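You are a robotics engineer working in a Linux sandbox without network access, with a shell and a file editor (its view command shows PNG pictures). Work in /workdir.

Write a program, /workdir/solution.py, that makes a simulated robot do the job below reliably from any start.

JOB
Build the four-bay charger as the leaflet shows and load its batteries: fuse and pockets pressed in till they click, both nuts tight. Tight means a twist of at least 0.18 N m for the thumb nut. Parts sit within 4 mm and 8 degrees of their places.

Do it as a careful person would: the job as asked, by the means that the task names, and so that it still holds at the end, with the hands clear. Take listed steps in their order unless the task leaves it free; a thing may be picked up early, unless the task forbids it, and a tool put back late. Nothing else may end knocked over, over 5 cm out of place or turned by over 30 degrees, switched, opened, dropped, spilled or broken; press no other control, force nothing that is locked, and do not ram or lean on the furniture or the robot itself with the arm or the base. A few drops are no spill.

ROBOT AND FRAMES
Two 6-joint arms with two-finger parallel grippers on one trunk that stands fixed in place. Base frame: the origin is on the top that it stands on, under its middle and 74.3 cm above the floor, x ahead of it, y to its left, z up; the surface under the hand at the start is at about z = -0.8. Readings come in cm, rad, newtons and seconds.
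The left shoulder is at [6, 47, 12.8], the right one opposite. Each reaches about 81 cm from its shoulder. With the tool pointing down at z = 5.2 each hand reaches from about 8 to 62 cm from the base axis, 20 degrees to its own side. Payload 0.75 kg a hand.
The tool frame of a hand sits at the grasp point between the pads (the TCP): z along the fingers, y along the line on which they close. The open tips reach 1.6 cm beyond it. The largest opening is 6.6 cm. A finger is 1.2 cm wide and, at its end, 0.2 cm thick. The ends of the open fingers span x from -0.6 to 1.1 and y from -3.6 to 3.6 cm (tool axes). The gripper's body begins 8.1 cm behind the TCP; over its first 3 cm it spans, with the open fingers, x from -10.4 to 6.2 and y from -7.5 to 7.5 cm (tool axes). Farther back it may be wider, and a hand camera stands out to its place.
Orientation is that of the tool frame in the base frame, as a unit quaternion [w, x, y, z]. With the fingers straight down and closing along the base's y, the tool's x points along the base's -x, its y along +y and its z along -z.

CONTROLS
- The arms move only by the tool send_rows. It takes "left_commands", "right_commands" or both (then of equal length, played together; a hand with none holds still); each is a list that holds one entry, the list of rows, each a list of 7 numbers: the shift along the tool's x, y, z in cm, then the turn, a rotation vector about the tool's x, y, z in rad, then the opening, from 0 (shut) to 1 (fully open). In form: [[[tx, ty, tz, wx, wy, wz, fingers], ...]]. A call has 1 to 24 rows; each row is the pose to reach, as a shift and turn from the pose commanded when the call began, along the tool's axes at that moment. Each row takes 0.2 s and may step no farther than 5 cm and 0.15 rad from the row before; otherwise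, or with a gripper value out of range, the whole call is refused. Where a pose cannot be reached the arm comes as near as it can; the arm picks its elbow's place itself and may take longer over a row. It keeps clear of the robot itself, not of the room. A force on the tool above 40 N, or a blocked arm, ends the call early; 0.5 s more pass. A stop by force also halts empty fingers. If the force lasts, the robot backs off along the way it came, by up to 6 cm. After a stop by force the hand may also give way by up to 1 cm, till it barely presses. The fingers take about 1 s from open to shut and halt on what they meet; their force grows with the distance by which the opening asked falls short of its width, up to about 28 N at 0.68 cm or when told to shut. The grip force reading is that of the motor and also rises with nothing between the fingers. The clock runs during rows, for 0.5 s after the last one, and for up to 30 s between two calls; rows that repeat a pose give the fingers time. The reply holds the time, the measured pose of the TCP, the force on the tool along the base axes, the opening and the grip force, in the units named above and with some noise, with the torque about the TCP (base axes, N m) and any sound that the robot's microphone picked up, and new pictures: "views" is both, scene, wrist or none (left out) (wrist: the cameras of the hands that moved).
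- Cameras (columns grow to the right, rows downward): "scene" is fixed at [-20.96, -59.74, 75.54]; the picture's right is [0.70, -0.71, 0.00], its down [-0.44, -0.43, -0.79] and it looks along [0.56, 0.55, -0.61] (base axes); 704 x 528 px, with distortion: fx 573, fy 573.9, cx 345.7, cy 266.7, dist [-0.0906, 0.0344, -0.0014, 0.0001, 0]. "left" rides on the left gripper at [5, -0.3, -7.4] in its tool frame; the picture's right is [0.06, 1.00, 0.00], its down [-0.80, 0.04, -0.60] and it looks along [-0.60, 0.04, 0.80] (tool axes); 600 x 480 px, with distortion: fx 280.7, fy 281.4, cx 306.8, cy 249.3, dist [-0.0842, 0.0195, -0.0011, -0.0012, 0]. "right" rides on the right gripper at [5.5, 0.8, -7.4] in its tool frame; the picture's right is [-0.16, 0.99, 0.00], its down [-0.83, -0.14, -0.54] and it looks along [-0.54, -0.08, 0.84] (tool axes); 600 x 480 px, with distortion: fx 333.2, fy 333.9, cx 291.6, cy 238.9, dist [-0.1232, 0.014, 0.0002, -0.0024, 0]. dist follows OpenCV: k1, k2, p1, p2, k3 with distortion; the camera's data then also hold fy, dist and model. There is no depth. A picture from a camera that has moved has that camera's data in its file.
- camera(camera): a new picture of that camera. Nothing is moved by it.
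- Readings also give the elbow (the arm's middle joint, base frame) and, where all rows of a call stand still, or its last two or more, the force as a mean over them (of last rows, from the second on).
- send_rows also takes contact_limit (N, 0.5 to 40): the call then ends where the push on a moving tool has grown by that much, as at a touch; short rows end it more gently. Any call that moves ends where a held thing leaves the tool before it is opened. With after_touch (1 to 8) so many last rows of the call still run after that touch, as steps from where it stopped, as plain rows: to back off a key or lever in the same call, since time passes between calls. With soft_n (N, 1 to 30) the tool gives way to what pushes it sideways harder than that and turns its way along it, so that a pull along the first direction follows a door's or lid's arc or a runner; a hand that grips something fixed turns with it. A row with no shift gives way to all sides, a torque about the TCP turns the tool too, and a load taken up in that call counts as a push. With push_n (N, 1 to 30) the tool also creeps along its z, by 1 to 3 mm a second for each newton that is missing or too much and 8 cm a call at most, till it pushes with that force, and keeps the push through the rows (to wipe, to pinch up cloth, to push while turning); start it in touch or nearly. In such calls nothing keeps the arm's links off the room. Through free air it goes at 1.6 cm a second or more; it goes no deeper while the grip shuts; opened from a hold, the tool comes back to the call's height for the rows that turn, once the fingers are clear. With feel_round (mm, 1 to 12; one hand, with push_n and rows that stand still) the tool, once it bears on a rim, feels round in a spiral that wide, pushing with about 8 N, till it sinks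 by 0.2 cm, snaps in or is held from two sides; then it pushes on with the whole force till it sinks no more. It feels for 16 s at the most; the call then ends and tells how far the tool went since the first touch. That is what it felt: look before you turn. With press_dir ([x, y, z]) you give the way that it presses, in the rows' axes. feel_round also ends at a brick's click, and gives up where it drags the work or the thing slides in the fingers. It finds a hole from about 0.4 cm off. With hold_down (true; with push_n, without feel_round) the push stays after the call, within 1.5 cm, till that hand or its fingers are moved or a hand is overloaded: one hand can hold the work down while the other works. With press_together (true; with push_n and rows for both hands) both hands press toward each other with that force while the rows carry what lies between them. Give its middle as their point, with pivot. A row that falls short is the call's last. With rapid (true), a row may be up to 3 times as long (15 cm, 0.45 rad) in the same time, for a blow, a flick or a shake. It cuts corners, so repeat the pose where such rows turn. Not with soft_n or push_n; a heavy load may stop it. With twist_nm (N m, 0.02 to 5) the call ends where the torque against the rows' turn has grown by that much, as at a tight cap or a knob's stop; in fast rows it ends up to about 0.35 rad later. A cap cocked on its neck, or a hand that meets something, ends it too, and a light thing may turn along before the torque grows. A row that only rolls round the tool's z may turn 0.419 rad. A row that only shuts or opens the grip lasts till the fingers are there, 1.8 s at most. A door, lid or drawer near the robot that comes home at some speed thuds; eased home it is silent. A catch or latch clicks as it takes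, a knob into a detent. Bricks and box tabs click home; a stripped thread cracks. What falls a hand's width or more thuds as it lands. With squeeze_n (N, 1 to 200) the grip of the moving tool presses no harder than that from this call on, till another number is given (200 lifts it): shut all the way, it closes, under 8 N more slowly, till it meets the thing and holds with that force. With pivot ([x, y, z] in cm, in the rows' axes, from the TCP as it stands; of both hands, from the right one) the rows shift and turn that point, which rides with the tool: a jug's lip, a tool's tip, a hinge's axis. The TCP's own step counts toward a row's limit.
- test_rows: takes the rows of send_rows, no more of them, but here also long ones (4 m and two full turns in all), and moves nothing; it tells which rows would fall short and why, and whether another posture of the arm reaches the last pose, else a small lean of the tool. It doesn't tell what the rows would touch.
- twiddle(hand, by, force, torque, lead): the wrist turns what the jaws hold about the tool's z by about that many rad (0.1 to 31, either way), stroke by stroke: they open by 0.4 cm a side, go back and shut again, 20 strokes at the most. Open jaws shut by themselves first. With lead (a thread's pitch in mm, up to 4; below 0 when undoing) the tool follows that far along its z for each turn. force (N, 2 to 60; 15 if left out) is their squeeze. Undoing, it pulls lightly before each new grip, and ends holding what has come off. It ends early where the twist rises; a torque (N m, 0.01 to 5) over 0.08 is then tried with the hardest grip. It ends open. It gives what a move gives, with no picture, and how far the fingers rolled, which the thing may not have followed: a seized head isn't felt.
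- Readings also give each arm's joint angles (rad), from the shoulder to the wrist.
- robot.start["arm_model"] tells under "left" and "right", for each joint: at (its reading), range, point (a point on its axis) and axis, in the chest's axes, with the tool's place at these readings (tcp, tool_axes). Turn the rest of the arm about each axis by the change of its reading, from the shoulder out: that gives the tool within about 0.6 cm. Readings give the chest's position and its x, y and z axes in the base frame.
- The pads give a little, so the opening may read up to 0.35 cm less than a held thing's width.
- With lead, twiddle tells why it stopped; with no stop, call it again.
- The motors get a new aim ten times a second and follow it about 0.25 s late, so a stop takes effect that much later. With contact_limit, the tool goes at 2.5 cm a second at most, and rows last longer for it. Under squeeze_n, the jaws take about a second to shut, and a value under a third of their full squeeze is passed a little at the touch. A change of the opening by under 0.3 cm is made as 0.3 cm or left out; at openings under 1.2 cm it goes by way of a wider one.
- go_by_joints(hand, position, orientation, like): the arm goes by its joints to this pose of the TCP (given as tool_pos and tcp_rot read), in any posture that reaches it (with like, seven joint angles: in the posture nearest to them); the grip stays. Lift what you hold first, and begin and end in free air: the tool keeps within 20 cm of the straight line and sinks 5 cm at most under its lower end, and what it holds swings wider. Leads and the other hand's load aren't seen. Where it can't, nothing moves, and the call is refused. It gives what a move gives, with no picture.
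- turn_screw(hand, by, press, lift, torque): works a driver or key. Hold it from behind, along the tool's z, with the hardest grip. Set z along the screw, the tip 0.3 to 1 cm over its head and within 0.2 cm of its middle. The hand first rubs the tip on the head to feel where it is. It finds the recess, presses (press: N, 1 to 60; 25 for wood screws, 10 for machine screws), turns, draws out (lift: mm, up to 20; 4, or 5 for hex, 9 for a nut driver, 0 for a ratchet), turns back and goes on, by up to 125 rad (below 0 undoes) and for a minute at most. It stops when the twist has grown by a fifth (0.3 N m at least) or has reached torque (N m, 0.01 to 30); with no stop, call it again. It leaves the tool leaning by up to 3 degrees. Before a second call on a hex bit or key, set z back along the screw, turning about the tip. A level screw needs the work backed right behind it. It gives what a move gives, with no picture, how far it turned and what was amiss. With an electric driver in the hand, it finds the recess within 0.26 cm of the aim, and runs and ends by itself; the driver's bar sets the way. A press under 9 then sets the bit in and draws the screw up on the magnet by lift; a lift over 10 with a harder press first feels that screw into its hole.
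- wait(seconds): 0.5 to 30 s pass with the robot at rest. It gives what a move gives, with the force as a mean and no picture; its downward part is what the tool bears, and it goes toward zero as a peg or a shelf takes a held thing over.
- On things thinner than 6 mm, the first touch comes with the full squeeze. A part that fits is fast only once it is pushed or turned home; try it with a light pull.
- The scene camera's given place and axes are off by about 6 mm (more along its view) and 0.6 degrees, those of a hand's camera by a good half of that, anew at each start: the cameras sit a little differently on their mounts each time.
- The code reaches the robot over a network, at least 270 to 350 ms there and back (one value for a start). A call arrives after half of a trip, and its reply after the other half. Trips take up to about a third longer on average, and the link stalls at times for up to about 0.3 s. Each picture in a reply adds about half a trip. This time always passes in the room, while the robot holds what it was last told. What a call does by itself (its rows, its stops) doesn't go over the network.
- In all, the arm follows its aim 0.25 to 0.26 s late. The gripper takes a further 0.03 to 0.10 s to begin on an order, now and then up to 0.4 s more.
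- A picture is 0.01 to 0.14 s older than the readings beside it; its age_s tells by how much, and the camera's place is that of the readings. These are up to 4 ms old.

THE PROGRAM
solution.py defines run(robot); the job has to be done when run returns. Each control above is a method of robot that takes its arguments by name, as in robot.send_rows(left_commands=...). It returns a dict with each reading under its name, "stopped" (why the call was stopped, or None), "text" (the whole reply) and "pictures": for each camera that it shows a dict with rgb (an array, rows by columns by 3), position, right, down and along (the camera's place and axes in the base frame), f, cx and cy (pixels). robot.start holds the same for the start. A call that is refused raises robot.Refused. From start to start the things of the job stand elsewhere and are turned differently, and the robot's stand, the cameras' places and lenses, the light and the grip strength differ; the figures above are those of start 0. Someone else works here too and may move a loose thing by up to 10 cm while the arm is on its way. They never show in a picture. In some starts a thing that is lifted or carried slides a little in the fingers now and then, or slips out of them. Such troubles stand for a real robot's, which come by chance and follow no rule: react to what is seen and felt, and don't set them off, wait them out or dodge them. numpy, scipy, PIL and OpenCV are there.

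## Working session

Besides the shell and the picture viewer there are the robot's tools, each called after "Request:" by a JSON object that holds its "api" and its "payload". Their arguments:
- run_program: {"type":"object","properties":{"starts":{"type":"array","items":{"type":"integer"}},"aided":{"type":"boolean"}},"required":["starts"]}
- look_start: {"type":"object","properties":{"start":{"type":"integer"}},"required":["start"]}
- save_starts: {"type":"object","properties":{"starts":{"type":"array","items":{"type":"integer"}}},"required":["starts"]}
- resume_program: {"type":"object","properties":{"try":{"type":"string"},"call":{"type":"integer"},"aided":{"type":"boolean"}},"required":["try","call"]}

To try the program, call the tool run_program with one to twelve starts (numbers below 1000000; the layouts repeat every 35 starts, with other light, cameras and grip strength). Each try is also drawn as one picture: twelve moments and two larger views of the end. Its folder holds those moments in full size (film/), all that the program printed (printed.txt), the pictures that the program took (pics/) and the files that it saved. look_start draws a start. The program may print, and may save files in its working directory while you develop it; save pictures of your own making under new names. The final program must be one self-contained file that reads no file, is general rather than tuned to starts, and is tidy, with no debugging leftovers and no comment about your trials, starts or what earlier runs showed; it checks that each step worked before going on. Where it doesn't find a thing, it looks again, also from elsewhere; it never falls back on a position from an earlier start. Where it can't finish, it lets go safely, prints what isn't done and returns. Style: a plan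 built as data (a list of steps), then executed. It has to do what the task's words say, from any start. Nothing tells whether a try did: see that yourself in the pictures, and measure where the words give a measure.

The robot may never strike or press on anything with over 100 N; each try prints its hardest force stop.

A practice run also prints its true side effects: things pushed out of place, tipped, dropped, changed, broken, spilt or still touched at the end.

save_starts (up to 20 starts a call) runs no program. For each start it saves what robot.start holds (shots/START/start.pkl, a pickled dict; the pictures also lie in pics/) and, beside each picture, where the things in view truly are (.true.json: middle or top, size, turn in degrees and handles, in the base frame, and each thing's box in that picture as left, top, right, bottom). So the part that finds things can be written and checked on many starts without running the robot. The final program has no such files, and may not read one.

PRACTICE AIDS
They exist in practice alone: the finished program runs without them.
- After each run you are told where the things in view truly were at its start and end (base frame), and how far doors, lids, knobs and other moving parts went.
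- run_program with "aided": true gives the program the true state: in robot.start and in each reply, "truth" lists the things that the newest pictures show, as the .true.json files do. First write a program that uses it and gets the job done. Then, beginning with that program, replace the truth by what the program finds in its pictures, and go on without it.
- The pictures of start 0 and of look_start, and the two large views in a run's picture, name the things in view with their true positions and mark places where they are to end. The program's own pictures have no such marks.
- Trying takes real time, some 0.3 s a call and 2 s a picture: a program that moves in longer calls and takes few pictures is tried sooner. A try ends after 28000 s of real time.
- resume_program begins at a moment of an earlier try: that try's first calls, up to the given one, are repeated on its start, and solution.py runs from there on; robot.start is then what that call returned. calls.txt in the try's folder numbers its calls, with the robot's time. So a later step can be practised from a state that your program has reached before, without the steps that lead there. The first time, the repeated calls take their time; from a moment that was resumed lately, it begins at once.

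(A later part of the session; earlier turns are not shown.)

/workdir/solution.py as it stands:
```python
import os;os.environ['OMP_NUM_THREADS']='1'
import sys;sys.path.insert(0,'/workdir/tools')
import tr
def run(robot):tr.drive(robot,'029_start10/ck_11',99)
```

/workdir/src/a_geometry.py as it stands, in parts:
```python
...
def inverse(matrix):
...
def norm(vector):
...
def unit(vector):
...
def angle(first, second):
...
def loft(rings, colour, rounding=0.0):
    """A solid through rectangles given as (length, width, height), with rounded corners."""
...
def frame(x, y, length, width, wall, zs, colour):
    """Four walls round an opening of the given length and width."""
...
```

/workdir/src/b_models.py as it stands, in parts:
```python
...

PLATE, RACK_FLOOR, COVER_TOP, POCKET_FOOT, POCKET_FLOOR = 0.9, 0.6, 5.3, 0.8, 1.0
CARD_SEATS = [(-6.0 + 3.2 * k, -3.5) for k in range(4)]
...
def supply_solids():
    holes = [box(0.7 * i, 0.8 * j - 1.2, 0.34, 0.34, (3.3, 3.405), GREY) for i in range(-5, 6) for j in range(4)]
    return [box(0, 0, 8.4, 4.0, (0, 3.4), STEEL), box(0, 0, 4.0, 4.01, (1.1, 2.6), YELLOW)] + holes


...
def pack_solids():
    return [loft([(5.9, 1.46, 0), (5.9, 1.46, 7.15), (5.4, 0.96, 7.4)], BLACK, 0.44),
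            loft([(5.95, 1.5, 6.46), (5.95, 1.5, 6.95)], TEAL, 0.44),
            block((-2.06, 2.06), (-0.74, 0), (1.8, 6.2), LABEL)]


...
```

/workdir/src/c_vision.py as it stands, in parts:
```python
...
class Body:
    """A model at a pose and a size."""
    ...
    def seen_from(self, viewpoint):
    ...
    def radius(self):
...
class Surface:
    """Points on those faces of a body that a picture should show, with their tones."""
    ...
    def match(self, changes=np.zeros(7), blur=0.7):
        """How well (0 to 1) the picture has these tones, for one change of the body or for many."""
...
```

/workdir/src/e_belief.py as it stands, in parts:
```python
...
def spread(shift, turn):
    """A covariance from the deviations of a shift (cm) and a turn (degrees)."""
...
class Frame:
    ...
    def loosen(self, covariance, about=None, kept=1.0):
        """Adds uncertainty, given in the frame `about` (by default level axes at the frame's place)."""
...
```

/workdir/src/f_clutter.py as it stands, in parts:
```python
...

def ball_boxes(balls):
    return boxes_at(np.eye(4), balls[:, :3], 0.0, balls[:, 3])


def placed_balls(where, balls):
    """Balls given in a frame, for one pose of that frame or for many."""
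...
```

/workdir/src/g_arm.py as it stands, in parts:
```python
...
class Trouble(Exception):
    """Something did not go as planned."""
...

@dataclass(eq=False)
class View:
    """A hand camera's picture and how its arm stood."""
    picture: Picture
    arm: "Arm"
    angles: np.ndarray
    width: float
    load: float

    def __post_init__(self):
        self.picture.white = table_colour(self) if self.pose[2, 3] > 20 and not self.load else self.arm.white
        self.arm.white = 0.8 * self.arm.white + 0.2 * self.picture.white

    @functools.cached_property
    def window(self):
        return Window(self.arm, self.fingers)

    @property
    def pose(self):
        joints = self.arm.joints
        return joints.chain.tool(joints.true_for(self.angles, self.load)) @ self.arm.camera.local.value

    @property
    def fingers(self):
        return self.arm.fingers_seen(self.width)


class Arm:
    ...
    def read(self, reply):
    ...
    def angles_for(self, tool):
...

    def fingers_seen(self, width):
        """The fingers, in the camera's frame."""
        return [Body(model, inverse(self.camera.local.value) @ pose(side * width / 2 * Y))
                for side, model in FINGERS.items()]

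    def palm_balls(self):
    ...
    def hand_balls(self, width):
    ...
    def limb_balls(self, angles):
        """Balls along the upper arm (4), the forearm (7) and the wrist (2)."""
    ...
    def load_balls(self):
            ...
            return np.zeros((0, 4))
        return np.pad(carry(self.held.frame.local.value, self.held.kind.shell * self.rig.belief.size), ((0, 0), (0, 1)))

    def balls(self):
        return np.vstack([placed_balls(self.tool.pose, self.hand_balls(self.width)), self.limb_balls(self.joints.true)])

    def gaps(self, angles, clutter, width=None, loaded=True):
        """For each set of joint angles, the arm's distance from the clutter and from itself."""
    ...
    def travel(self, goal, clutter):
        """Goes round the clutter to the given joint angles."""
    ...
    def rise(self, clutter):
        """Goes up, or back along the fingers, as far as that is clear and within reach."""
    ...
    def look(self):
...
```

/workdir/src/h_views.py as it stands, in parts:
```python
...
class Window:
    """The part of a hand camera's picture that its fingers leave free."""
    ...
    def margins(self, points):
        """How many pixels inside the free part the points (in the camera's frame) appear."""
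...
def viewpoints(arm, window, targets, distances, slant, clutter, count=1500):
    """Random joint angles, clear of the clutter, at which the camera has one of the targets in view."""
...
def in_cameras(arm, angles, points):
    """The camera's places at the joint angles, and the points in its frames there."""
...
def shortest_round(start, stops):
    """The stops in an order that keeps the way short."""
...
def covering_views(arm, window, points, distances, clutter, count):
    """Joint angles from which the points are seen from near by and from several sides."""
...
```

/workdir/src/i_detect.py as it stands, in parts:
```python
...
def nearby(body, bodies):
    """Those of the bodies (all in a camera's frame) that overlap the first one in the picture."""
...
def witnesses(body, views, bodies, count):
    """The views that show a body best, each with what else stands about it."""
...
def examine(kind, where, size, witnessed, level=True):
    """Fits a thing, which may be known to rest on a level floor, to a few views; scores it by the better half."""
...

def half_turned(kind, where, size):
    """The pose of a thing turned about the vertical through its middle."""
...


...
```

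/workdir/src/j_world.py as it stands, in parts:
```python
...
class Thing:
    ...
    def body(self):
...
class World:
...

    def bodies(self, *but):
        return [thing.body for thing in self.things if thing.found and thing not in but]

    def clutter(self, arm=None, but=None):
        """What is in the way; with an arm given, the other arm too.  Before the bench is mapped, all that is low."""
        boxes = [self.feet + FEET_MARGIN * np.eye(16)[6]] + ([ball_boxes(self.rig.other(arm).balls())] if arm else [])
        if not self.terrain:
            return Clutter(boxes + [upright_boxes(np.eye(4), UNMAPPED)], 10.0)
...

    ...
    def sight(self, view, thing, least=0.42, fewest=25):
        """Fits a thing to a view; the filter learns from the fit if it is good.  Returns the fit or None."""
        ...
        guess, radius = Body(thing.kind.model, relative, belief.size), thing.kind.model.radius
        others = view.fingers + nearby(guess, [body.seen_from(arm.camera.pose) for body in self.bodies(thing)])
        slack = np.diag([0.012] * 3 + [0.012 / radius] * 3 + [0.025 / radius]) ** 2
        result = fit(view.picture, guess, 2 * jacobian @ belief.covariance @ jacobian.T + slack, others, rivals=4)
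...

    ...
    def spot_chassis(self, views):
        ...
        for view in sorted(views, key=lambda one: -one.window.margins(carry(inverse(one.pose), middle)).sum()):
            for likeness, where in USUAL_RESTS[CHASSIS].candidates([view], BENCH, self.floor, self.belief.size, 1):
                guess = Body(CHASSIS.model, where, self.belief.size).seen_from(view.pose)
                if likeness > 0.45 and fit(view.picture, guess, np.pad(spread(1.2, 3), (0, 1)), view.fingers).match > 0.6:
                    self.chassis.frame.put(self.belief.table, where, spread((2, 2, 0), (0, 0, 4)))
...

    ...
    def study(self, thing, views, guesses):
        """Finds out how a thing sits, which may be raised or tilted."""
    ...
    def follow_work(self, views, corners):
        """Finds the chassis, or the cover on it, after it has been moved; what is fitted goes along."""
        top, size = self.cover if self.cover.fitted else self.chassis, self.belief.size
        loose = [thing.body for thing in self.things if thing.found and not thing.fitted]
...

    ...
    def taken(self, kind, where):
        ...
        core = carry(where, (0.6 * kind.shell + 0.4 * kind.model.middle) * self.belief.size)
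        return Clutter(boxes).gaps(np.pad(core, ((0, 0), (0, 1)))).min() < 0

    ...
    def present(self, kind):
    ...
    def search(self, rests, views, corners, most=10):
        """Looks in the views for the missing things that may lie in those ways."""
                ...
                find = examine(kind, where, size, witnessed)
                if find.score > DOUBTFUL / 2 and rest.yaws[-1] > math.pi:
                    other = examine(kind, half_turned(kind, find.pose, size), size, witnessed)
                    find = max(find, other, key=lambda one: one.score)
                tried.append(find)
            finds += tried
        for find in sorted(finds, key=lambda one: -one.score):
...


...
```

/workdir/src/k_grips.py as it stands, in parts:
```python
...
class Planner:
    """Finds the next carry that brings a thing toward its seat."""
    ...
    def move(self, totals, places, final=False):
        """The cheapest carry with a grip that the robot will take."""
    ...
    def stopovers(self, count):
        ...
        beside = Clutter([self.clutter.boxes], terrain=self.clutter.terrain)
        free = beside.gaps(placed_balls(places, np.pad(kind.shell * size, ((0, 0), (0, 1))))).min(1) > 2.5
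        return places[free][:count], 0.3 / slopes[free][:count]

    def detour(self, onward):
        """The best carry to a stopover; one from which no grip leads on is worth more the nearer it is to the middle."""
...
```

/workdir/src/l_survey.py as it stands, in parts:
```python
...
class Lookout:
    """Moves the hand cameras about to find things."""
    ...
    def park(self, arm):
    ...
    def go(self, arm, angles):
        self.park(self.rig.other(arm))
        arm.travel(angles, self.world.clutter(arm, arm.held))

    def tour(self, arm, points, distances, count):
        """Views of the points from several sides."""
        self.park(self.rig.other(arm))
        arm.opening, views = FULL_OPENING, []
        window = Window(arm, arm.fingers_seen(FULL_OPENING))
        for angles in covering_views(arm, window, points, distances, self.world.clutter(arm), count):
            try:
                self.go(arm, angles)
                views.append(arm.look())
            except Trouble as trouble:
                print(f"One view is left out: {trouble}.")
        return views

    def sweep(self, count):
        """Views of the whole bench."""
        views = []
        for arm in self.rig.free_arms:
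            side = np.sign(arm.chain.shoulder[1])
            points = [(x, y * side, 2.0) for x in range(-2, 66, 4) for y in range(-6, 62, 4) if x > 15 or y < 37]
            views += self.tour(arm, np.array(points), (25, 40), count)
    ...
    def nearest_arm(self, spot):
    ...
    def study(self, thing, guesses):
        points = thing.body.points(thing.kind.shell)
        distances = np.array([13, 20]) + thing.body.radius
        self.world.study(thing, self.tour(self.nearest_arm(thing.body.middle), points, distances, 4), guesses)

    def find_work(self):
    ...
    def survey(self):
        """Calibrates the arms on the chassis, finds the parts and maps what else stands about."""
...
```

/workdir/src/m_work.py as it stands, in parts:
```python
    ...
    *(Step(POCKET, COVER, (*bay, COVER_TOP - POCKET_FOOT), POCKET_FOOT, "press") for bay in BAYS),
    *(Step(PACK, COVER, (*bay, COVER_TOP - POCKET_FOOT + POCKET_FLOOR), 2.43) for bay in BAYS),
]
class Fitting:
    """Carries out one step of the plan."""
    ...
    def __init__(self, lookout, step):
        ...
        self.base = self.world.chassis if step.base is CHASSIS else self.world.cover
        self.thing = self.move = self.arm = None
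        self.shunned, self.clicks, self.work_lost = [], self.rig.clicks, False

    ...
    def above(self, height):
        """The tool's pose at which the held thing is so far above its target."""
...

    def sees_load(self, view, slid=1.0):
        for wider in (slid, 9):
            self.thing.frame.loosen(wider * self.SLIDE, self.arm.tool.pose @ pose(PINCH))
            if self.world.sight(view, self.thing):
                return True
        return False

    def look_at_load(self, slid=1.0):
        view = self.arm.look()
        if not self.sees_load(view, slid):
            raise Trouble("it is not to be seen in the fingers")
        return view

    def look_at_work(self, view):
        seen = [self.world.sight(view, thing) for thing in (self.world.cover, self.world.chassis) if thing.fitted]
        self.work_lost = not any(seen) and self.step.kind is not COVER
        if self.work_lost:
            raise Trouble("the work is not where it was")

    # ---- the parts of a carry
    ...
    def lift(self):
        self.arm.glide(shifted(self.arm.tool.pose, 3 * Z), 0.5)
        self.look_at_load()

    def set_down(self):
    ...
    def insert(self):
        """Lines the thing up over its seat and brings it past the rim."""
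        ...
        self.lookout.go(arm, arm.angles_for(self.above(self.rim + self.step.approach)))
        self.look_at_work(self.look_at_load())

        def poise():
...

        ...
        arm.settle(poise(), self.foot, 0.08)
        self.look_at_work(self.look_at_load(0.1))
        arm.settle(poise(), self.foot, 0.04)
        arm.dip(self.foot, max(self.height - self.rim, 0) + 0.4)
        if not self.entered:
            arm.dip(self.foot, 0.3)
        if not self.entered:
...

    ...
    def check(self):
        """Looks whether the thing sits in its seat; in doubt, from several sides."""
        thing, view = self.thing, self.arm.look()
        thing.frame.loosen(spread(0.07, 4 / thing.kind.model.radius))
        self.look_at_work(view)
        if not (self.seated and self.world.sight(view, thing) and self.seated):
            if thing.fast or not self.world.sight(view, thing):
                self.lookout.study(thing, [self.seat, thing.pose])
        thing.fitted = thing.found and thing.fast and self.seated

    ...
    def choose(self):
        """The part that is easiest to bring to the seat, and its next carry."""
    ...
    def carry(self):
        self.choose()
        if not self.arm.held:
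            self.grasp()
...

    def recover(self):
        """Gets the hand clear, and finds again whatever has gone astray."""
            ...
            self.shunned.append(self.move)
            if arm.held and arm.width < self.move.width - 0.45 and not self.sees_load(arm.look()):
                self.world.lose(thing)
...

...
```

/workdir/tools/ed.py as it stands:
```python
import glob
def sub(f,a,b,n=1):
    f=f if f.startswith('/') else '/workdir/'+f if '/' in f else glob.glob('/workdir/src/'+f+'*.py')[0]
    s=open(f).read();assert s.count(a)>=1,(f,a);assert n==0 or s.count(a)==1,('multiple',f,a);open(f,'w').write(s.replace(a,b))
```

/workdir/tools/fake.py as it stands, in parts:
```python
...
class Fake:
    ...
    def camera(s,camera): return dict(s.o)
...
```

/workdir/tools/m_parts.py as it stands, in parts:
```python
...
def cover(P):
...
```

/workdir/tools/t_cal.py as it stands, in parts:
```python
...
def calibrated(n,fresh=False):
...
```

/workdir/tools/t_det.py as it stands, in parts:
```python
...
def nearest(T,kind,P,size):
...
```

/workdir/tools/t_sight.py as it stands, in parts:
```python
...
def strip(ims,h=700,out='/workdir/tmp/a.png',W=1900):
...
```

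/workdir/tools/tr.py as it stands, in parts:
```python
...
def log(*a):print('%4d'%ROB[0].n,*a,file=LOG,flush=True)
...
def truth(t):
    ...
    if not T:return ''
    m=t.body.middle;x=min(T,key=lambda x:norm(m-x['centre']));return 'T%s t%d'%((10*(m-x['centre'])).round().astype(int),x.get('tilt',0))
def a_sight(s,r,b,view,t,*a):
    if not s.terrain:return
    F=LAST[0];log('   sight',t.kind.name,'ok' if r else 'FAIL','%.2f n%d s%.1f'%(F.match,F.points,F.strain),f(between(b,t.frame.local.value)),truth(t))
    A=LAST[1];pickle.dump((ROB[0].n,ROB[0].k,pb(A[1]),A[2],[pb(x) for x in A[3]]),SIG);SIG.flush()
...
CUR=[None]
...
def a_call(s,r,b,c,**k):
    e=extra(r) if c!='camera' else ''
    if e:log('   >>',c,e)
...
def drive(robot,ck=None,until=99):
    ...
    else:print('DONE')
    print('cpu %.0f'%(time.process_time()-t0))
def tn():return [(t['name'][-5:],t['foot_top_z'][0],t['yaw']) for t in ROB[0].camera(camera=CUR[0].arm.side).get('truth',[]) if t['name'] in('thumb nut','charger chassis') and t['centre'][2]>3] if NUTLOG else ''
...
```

View /workdir/tmp/a.png

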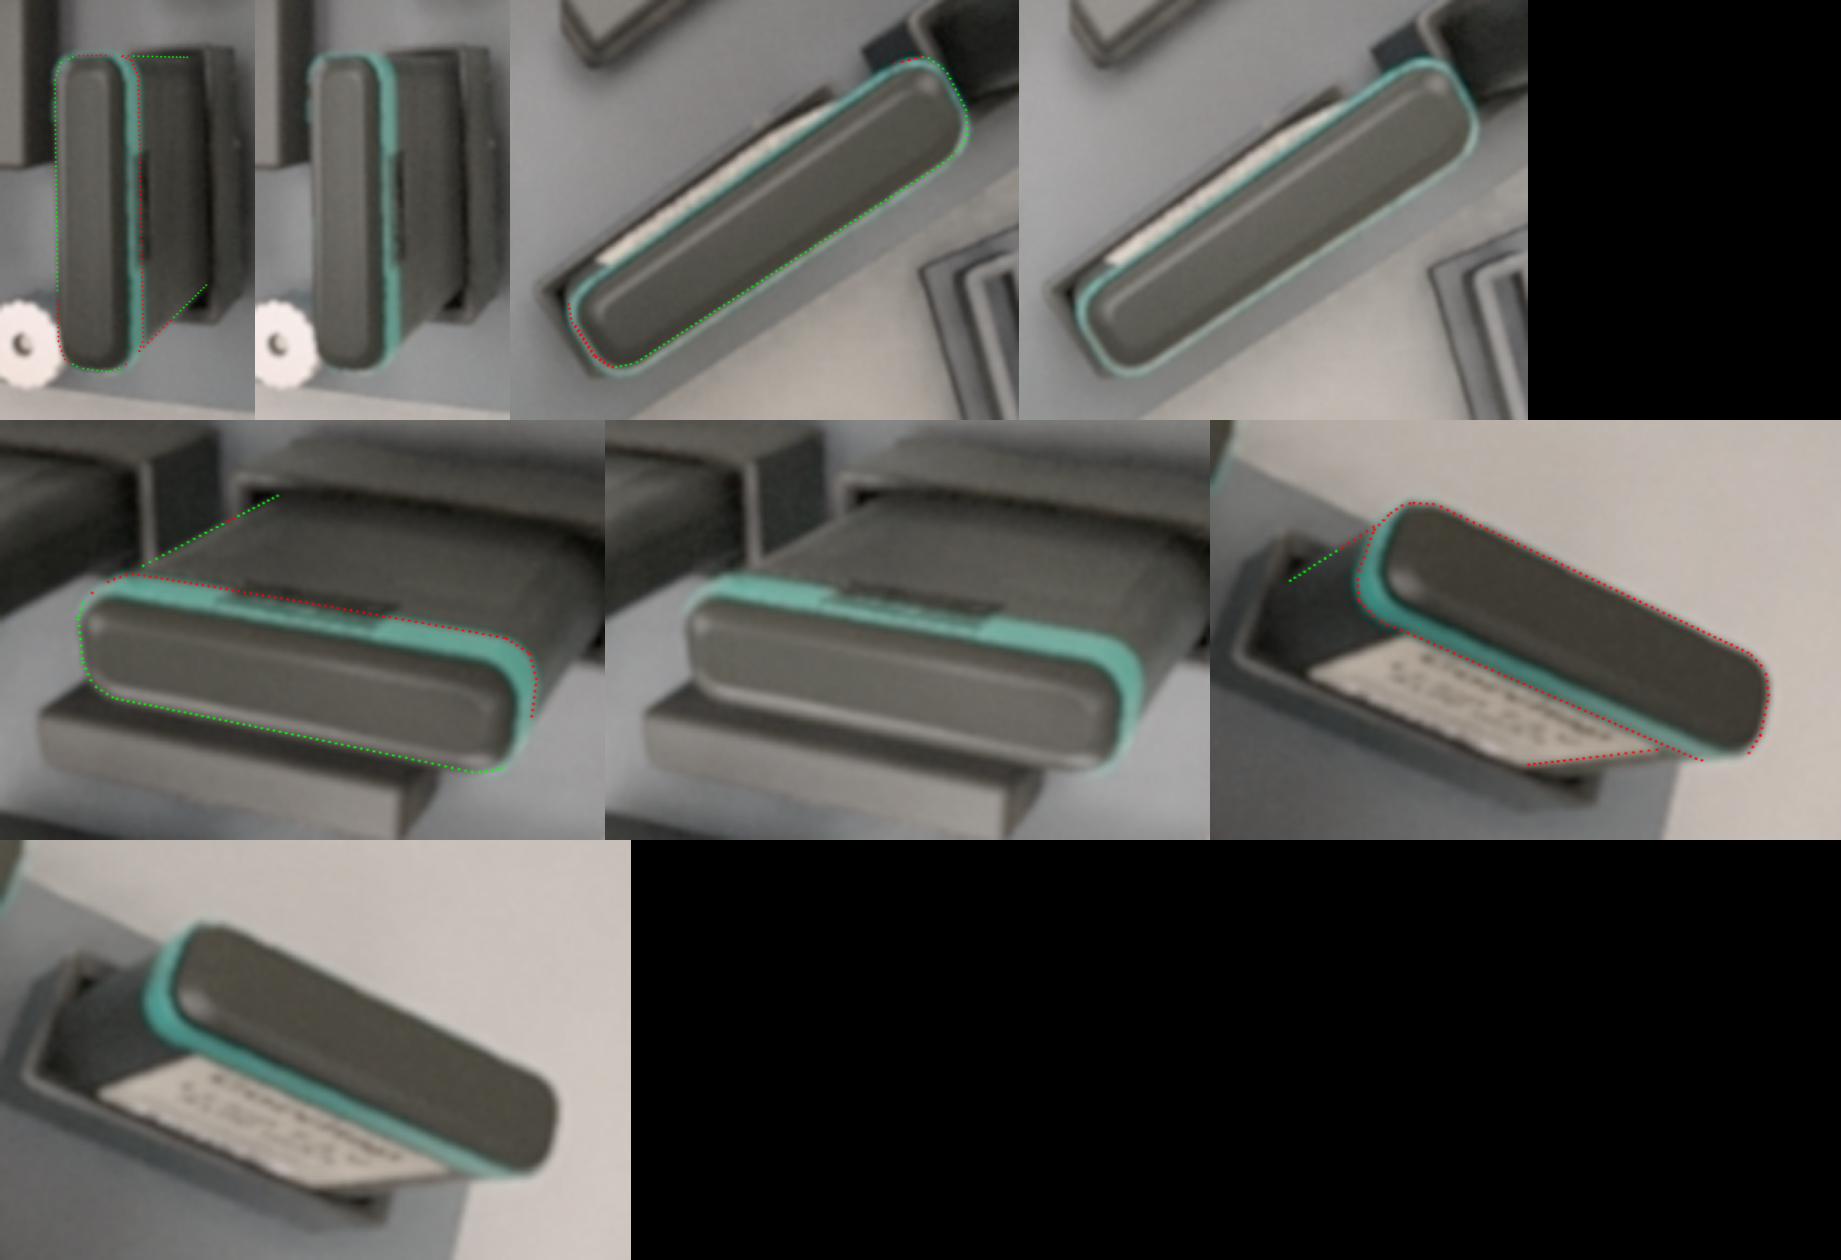

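```bash
cd /workdir/tools && python - <<'E'
from ed import sub
sub('b_','loft([(5.95, 1.5, 6.46), (5.95, 1.5, 6.95)], TEAL, 0.44)','loft([(5.902, 1.462, 6.44), (5.902, 1.462, 6.95)], TEAL, 0.44)')
sub('b_','(-0.74, 0), (1.8, 6.2)','(-0.731, 0), (1.8, 6.2)')
sub('b_','4.0, 4.01, (1.1','4.0, 4.002, (1.1')
sub('b_','= 0.9, 0.6, 5.3, 0.8, 1.0','= 0.9, 0.6, 5.3, 0.95, 1.26')
sub('m_','POCKET_FLOOR), 2.43)','POCKET_FLOOR), 2.17)')
open('/workdir/src/h_views.py','a').write('''
def side_views(arm, window, points, across, clutter, screens, count):
    """Joint angles from which the points are seen past the screens at a low angle, best along `across`."""
    middle = points.mean(0)
    angles = viewpoints(arm, window, [middle], norm(points - middle).max() + np.array([10, 22]), 70 * DEG, clutter)
    eyes, seen = in_cameras(arm, angles, points)
    lines = points + np.linspace(0.03, 0.9, 18)[:, None, None, None] * (eyes[:, None] - points)
    shown = (screens.gaps(dots(lines)) > 0).all(0) & (window.margins(seen) > 15)
    sides, chosen = unit(eyes - middle), []
    worth = shown.mean(1) * (0.5 * norm(sides[:, :2]) + np.abs(sides @ across)) / norm(eyes - middle)
    for _ in range(min(count, np.count_nonzero(worth))):
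        chosen.append(angles[worth.argmax()])
        worth = worth * np.minimum(norm(sides - sides[worth.argmax()]), 1)
    return shortest_round(arm.joints.true, chosen)

''')
sub('f_','''def ball_boxes(balls):''','''def dots(points):
    """Points as balls without a radius."""
    return np.concatenate([points, np.zeros_like(points[..., :1])], -1)


def ball_boxes(balls):''')
sub('g_','np.pad(carry(self.held.frame.local.value, self.held.kind.shell * self.rig.belief.size), ((0, 0), (0, 1)))','dots(carry(self.held.frame.local.value, self.held.kind.shell * self.rig.belief.size))')
sub('j_','np.pad(core, ((0, 0), (0, 1)))','dots(core)')
sub('k_','np.pad(kind.shell * size, ((0, 0), (0, 1)))','dots(kind.shell * size)')
sub('g_','''    def balls(self):
        return np.vstack([placed_balls(self.tool.pose, self.hand_balls(self.width)), self.limb_balls(self.joints.true)])
''','''    def balls(self, angles):
        return np.vstack([placed_balls(self.chain.tool(angles), self.hand_balls(self.width)), self.limb_balls(angles)])
''')
sub('g_','''    def fingers_seen(self, width):
        """The fingers, in the camera's frame."""
        return [Body(model, inverse(self.camera.local.value) @ pose(side * width / 2 * Y))
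                for side, model in FINGERS.items()]
''','''    def fingers_seen(self, width):
        """The fingers, in the camera's frame."""
        return fingers_at(inverse(self.camera.local.value), width)
''')
sub('g_','''@dataclass(eq=False)
class View:''','''def fingers_at(tool, width):
    return [Body(model, tool @ pose(side * width / 2 * Y)) for side, model in FINGERS.items()]


@dataclass(eq=False)
class View:''')
sub('g_','''        self.arm.white = 0.8 * self.arm.white + 0.2 * self.picture.white
''','''        self.arm.white = 0.8 * self.arm.white + 0.2 * self.picture.white
        other = self.arm.rig.other(self.arm)
        self.other_fingers = fingers_at(other.tool.pose, other.width)
''')
sub('j_','''        others = view.fingers + nearby(guess, [body.seen_from(arm.camera.pose) for body in self.bodies(thing)])
''','''        others = [body.seen_from(arm.camera.pose) for body in self.bodies(thing) + view.other_fingers]
        others = view.fingers + nearby(guess, others)
''')
sub('j_','''    def clutter(self, arm=None, but=None):
        """What is in the way; with an arm given, the other arm too.  Before the bench is mapped, all that is low."""
        boxes = [self.feet + FEET_MARGIN * np.eye(16)[6]] + ([ball_boxes(self.rig.other(arm).balls())] if arm else [])
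''','''    def clutter(self, arm=None, but=None, reserved=()):
        """What is in the way; with an arm given, the other arm too.  Before the bench is mapped, all that is low."""
        others = [other.balls(other.joints.true) for other in self.rig.arms if arm and other is not arm]
        boxes = [self.feet + FEET_MARGIN * np.eye(16)[6]] + [ball_boxes(balls) for balls in (*others, *reserved)]
''')
sub('j_','''                if find.score > DOUBTFUL / 2 and rest.yaws[-1] > math.pi:
                    other = examine(kind, half_turned(kind, find.pose, size), size, witnessed)
                    find = max(find, other, key=lambda one: one.score)
''','''                if find.score > DOUBTFUL / 2 and rest.yaws[-1] > math.pi:
                    other = examine(kind, half_turned(kind, find.pose, size), size, witnessed)
                    witnessed = witnesses(Body(kind.model, where, size), views, self.bodies(), 16)
                    find = max(find, other, key=lambda one: one.score + 4 * likeness(kind, one.pose, size, witnessed))
''')
sub('j_','for likeness, where in USUAL','for score, where in USUAL')
sub('j_','if likeness > 0.45','if score > 0.45')
sub('i_','''def half_turned(''','''def likeness(kind, where, size, witnessed):
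    """How well (0 to 1) a thing's colours agree with the views."""
    return np.mean([Surface(view.picture, Body(kind.look, where, size).seen_from(view.pose), others).match()
                    for view, others in witnessed])


def half_turned(''')
sub('l_','''        self.park(self.rig.other(arm))
        arm.opening, views = FULL_OPENING, []
        window = Window(arm, arm.fingers_seen(FULL_OPENING))
        for angles in covering_views(arm, window, points, distances, self.world.clutter(arm), count):
            try:
                self.go(arm, angles)
                views.append(arm.look())
            except Trouble as trouble:
                print(f"One view is left out: {trouble}.")
        return views
''','''        self.park(self.rig.other(arm))
        window = Window(arm, arm.fingers_seen(FULL_OPENING))
        return self.visit(arm, covering_views(arm, window, points, distances, self.world.clutter(arm), count))

    def visit(self, arm, stops):
        arm.opening, views = FULL_OPENING, []
        for angles in stops:
            try:
                arm.travel(angles, self.world.clutter(arm))
                views.append(arm.look())
            except Trouble as trouble:
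                print(f"One view is left out: {trouble}.")
        return views

    def look_across(self, arm, thing, count, reserved=()):
        """Low views of a thing's broad side, from outside the balls that are reserved for the other arm."""
        window, model = Window(arm, arm.fingers_seen(FULL_OPENING)), thing.kind.model
        points = thing.body.points(self.rig.random.choice(thing.kind.shell, 16))
        across = thing.pose[:3, np.argmin((model.high - model.low)[:2])] * (not thing.kind.round)
        return self.visit(arm, side_views(arm, window, points, across, self.world.clutter(arm, None, reserved),
                                          self.world.clutter(arm, thing), count))
''')
sub('l_','''        points = thing.body.points(thing.kind.shell)
        distances = np.array([13, 20]) + thing.body.radius
        self.world.study(thing, self.tour(self.nearest_arm(thing.body.middle), points, distances, 4), guesses)
''','''        arm, points = self.nearest_arm(thing.body.middle), thing.body.points(thing.kind.shell)
        views = self.tour(arm, points, np.array([13, 20]) + thing.body.radius, 2)
        self.world.study(thing, views + self.look_across(arm, thing, 3), guesses)
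''')
sub('m_','self.thing = self.move = self.arm = None','self.thing = self.move = self.arm = self.watcher = None')
sub('m_','''            self.thing.frame.loosen(wider * self.SLIDE, self.arm.tool.pose @ pose(PINCH))
            if self.world.sight(view, self.thing):
                return True
        return False
''','''            self.thing.frame.loosen(wider * self.SLIDE, self.arm.tool.pose @ pose(PINCH))
            if self.sees(views, self.thing):
                return True
        return False
''')
sub('m_','''    def sees_load(self, view, slid=1.0):''','''    def views(self):
        return [arm.look() for arm in (self.watcher, self.arm) if arm]

    def sees(self, views, *things):
        """In how many of the views the things are found where they should be."""
        return sum(bool(self.world.sight(view, thing)) for view in views for thing in things)

    def sees_load(self, views, slid=1.0):''')
sub('m_','''        view = self.arm.look()
        if not self.sees_load(view, slid):
            raise Trouble("it is not to be seen in the fingers")
        return view

    def look_at_work(self, view):
        seen = [self.world.sight(view, thing) for thing in (self.world.cover, self.world.chassis) if thing.fitted]
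        self.work_lost = not any(seen) and self.step.kind is not COVER
        if self.work_lost:
            raise Trouble("the work is not where it was")
''','''        if not self.sees_load(views, slid):
            raise Trouble("it is not to be seen in the fingers")

    def look_at_work(self, views):
        self.work_lost = not self.sees(views[::-1], self.world.work) and self.step.kind is not COVER
        if self.work_lost:
            raise Trouble("the work is not where it was")

    def look_at_both(self, slid=1.0):
        views = self.views()
        self.look_at_work(views)
        self.look_at_load(views, slid)

    def call_watcher(self):
        """Has the other hand look on from the side, from where a thing's height and lean show best."""
        arm, other, seated = self.arm, self.rig.other(self.arm), self.above(0)
        reserved = [arm.balls(arm.angles_for(tool)) + (0, 0, 0, 2)
                    for tool in (arm.tool.pose, seated, seated @ pose(-BACK_OFF * Z))]
        views = self.lookout.look_across(other, self.thing, 1, reserved)
        self.thing.frame.loosen(self.SLIDE, arm.tool.pose @ pose(PINCH))
        self.sees(views, self.world.work)
        self.watcher = other if self.sees(views, self.thing) else None
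''')
sub('m_','def look_at_load(self, slid=1.0):','def look_at_load(self, views, slid=1.0):')
sub('m_','self.look_at_load()\n','self.look_at_load(self.views())\n',0)
sub('m_','''        self.look_at_work(self.look_at_load())
''','''        self.look_at_both()
        self.call_watcher()
''')
sub('m_','self.look_at_work(self.look_at_load(0.1))','self.look_at_both(0.1)')
sub('m_','''        arm.dip(self.foot, max(self.height - self.rim, 0) + 0.4)''','''        arm.dip(self.foot, max(self.height - self.rim, 0) + max(0.4, 0.28 * self.rim))''')
sub('m_','''        if not self.entered:
            raise Trouble("it came down on the rim")''','''        self.look_at_both()
        if not self.entered or angle(self.thing.pose[:3, 2], Z) > 6 * DEG:
            raise Trouble("it came down on the rim")''')
sub('m_','''        thing, view = self.thing, self.arm.look()
        thing.frame.loosen(spread(0.07, 4 / thing.kind.model.radius))
        self.look_at_work(view)
        if not (self.seated and self.world.sight(view, thing) and self.seated):
            if thing.fast or not self.world.sight(view, thing):
                self.lookout.study(thing, [self.seat, thing.pose])
''','''        thing, views, felt = self.thing, self.views(), self.seated
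        thing.frame.loosen(spread((0.07, 0.07, 0.2 if self.watcher else 0.07), 4 / thing.kind.model.radius))
        self.look_at_work(views)
        if self.sees(views, thing) < len(views) or thing.fast and not (self.seated and (felt or self.watcher)):
            self.lookout.study(thing, [self.seat, thing.pose])
''')
sub('m_','''        self.choose()
        if not self.arm.held''','''        self.watcher = None
        self.choose()
        if not self.arm.held''')
sub('m_','not self.sees_load(arm.look())','not self.sees_load([arm.look()])')
sub('j_','''    def bodies(self, *but):''','''    @property
    def work(self):
        """What shows of the charger."""
        return self.cover if self.cover.fitted else self.chassis

    def bodies(self, *but):''')
sub('j_','top, size = self.cover if self.cover.fitted else self.chassis, self.belief.size','top, size = self.work, self.belief.size')
open('/workdir/src/n_run.py','w').write('''
def tidy_up(lookout, fitting):
    """Sets down what a hand still holds, and takes both hands away."""
    for arm in sorted(lookout.rig.arms, key=lambda one: not one.held) * 3:
        try:
            if arm.held:
                fitting.put_away()
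            arm.rise(lookout.world.clutter(arm))
            lookout.park(arm)
        except Trouble as trouble:
            print(f"While tidying up: {trouble}.")


def run(robot):
    lookout, fitting, done = Lookout(World(Rig(robot))), None, 0
    try:
        lookout.survey()
        for step in PLAN:
            fitting = Fitting(lookout, step)
            fitting.run()
            done += 1
        print("The charger is built and loaded.")
    except Trouble as trouble:
        print(f"Stopped: {trouble}.  Not fitted: {', '.join(step.kind.name for step in PLAN[done:])}.")
    tidy_up(lookout, fitting)
''')
sub('m_','''    def recover(self):''','''    def put_away(self):
        self.watcher, planner = None, Planner(self.world, self.thing)
        self.move = planner.detour(np.full_like(planner.taking, np.inf))
        if np.isinf(self.move.cost):
            raise Trouble(f"there is no place to put the {self.step.kind.name} down")
        self.set_down()

    def recover(self):''')
sub('tools/tr.py',"log('   sight',t.kind.name,","log('   sight',view.arm.side[0],t.kind.name,")
sub('tools/tr.py',"x=min(T,key=lambda x:norm(m-x['centre']));return ","x=min(T,key=lambda x:norm(m-x['centre']));return '' if norm(m-x['centre'])>6 else ")
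sub('tools/tr.py',"if c!='camera' else ''","if c not in('camera','test_rows') else ''")
sub('tools/tr.py',"    print('cpu","    tidy_up(L,CUR[0])\n    print('cpu")
E
cat > build.sh <<'E'
#!/bin/bash
cd /workdir; python - <<'F'
import glob,re
s='\n\n\n'.join(open(f).read().strip('\n') for f in sorted(glob.glob('src/*.py')))+'\n'
open('solution.py','w').write(s);compile(s,'solution.py','exec');print(len(s.split('\n')),'lines')
F
E
chmod +x build.sh; cd /tmp && python -c "
import sys;sys.path.insert(0,'/workdir/tools');import tr;print('ok')"; cat /workdir/tools/t_det.py; ls /workdir/runs/033_start10/ck*
```

```text
ok
from t_cal import *
NAMES={'cover':'charger cover','card':'circuit card','power supply':'power supply','fan':'cooling fan','capacitor':'capacitor','fuse':'fuse','nut':'thumb nut','pack':'training pack','pocket':'battery pocket','fuse holder':'fuse holder'}
def nearest(T,kind,P,size):
    m=carry(P,kind.model.middle*size);c=[t for t in T if t['name']==NAMES.get(kind.name)]
    if not c:return None,99
    t=min(c,key=lambda t:norm(m[:2]-t['centre'][:2]));return t,norm(m[:2]-t['centre'][:2])
def detect(W,V):
    F=[]
    for kinds in ([COVER,CARD_RACK,PACK_RACK],[PACK,CARD],[HOLDER,SUPPLY,FAN,CAPACITOR,FUSE,POCKET,NUT]):F+=W.search([USUAL_RESTS[k] for k in kinds],V,BENCH)
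    return F
if __name__=='__main__':
  for n in map(int,sys.argv[1:]):
    W,V,T=calibrated(n);B=W.belief;t0=time.time();F=detect(W,V)
    s=''
    for kind in W.KIT:
        if kind is CHASSIS:continue
        G=sorted([f for f in F if f.kind is kind],key=lambda f:-f.score);s+=' |'+kind.name[:6]+('!!' if W.missing(kind) else '')
        ch=[f for f in G if any(t.found and np.allclose(t.pose,f.pose) for t in W.things)];rest=[f for f in G if f not in ch and all(norm(f.pose[:2,3]-c.pose[:2,3])>1.5 for c in ch)]
        for f in ch:s+=' %d%s'%(100*f.score,'' if nearest(T,kind,f.pose,B.size)[1]<1.5 or kind in(POCKET,HOLDER,CARD_RACK,PACK_RACK) else '?(%d,%d)'%tuple(f.pose[:2,3]))
        if rest:s+=' [%d]'%(100*rest[0].score)
    print(n,'%.0fs'%(time.time()-t0),s)
/workdir/runs/033_start10/ck_12_805.pkl
/workdir/runs/033_start10/ck_13_852.pkl
/workdir/runs/033_start10/ck_14_958.pkl
/workdir/runs/033_start10/ck_15_1034.pkl
/workdir/runs/033_start10/ck_16_1073.pkl
/workdir/runs/033_start10/ck_17_1094.pkl
/workdir/runs/033_start10/ck_18_1156.pkl
```

```bash
cd /workdir/tools && cat t_cal.py | head -30; cat > t_lab.py <<'E'
from t_det import *
import dev
for n in map(int,sys.argv[1:]):
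    W,V,T=calibrated(n);B=W.belief;s=''
    for kinds in ([COVER,CARD_RACK,PACK_RACK],[PACK]):W.search([USUAL_RESTS[k] for k in kinds],V,BENCH)
    for t in W.present(PACK):
        x,d=nearest(T,PACK,t.pose,B.size);w=witnesses(t.body,V,W.bodies(t),16)
        s+=' | %s %.2f'%('%4d'%((math.atan2(t.pose[1,0],t.pose[0,0])/DEG-x['yaw']+90)%360-90) if d<1.5 else '   ?',likeness(PACK,t.pose,B.size,w)-likeness(PACK,half_turned(PACK,t.pose,B.size),B.size,w))
    print(n,s,[int(x['yaw']) for x in T if 'pack' in x['name']][:4],flush=True)
E
export OMP_NUM_THREADS=1; (python t_lab.py 0 1 2 3 4 5 & python t_lab.py 6 7 8 9 10 11; wait)
```

```text
from sv import *
def calibrated(n,fresh=False):
    rig,V,T=survey(n);W=World(rig);B=rig.belief;f=f'/workdir/tmp/B{n}.pkl'
    if os.path.exists(f) and not fresh:
        vals,C=pickle.load(open(f,'rb'));k=B.unknowns[len(vals)-1].index.stop;B.covariance[:k,:k]=C[:k,:k]
        for u,v in zip(B.unknowns,vals):u.value=v
        W.chassis.found=True;return W,V,T
    t0=time.time();W.spot_chassis(V[:14]+V[19:33]);t1=time.time();C0=B.covariance.copy()
    U=W.calibrate(V);n1=len(U);B.covariance=C0*.3;U=W.calibrate(V)
    c=[t for t in T if t['name']=='charger chassis'][0]
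    print(n,'%.0f+%.0fs'%(t1-t0,time.time()-t1),n1,[sum(v.arm is a for v in U) for a in rig.arms],'size %.3f %.3f'%(B.size,sum(c['size'][:2])/36),W.chassis.pose[:3,3]-[*c['centre'][:2],c['foot_top_z'][0]],*[np.r_[a.joints.offset.value/DEG,between(a.mount,a.camera.local.value)[:3]].round(1) for a in rig.arms])
    pickle.dump(([u.value for u in B.unknowns[:11]],B.covariance),open(f,'wb'));return W,V,T
if __name__=='__main__':
    for n in map(int,sys.argv[1:]):calibrated(n,True)
0  |    0 0.12 |   -1 0.11 |    1 0.07 |    0 0.12 [82, -100, 82, 82]
1  |    0 0.13 |    0 0.14 |    0 0.11 |    0 0.06 [-99, 81, 81, 81]
6 0+6s 18 [17, 1] size 0.987 0.989 [-0.41  0.17 -0.1 ] [-0.1 -0.1 -0.3  1.   2.  -0.5 -0.1  0.2  0.5] [ 0.8  1.3 -0.7 -3.   1.5 -5.2  0.5 -0.  -0.7]
6  |    0 0.11 |    0 0.06 |    0 0.02 |    0 0.03 [56, 56, 56, 56]
2  |    0 0.16 |    0 0.12 |    0 0.18 |    0 0.10 [52, 52, 52, 52]
7  |    0 0.16 |    0 0.13 |    0 0.07 |    0 0.03 [90, 90, 90, 90]
3  |    0 0.12 |   -1 0.18 |    0 0.22 |    0 0.17 [86, 86, 86, 85]
8  |    1 0.16 |    0 0.13 |    1 0.11 |    1 0.16 [92, 92, 92, 92]
4  |    0 0.12 |    0 0.16 |    0 0.07 |    0 0.11 [-91, 91, 91, 91]
9  |    0 0.12 |    0 0.02 |    0 0.05 |    0 -0.01 [96, 96, 96, 96]
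5  |    0 0.05 |  179 0.02 |    0 0.14 |    0 0.06 [114, 114, 114, 114]
10  |   -1 0.03 |    0 0.15 |  179 0.01 |    0 0.02 [103, 103, 103, 103]
11  |    0 0.07 |    0 0.06 |  180 0.01 |    0 0.07 [99, 99, 99, 99]
```

```bash
cd /workdir && wc -l src/*.py && ls tools && cat tools/build.sh tools/stub.sh
```

```text
   207 src/a_geometry.py
   154 src/b_models.py
   296 src/c_vision.py
    84 src/d_chain.py
   149 src/e_belief.py
    84 src/f_clutter.py
   365 src/g_arm.py
    91 src/h_views.py
   211 src/i_detect.py
   195 src/j_world.py
   165 src/k_grips.py
    94 src/l_survey.py
   356 src/m_work.py
    25 src/n_run.py
  2476 total
__pycache__
build.sh
calib.py
ck.py
dev.py
e_body.py
e_nut.py
ed.py
ex.py
fake.py
kin_data.py
kin_fit.py
lg.sh
m_chassis.py
m_crop.py
m_finger.py
m_ortho.py
m_pack.py
m_parts.py
m_rack.py
mont.py
q.py
rec.py
replay.py
stub.sh
stubx.sh
sv.py
t_body.py
t_cal.py
t_col.py
t_det.py
t_fric.py
t_lab.py
t_plan.py
t_s2.py
t_servo.py
t_sight.py
t_ter.py
t_top.py
t_wall.py
t_why.py
tr.py
x.py
z.py
#!/bin/bash
cd /workdir; python - <<'F'
import glob,re
s='\n\n\n'.join(open(f).read().strip('\n') for f in sorted(glob.glob('src/*.py')))+'\n'
open('solution.py','w').write(s);compile(s,'solution.py','exec');print(len(s.split('\n')),'lines')
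F
#!/bin/bash
# usage: stub.sh 'python args for tr.drive'
cat > /workdir/solution.py <<F
import os;os.environ['OMP_NUM_THREADS']='1'
import sys;sys.path.insert(0,'/workdir/tools')
import tr
def run(robot):tr.drive(robot,$1)
F
```

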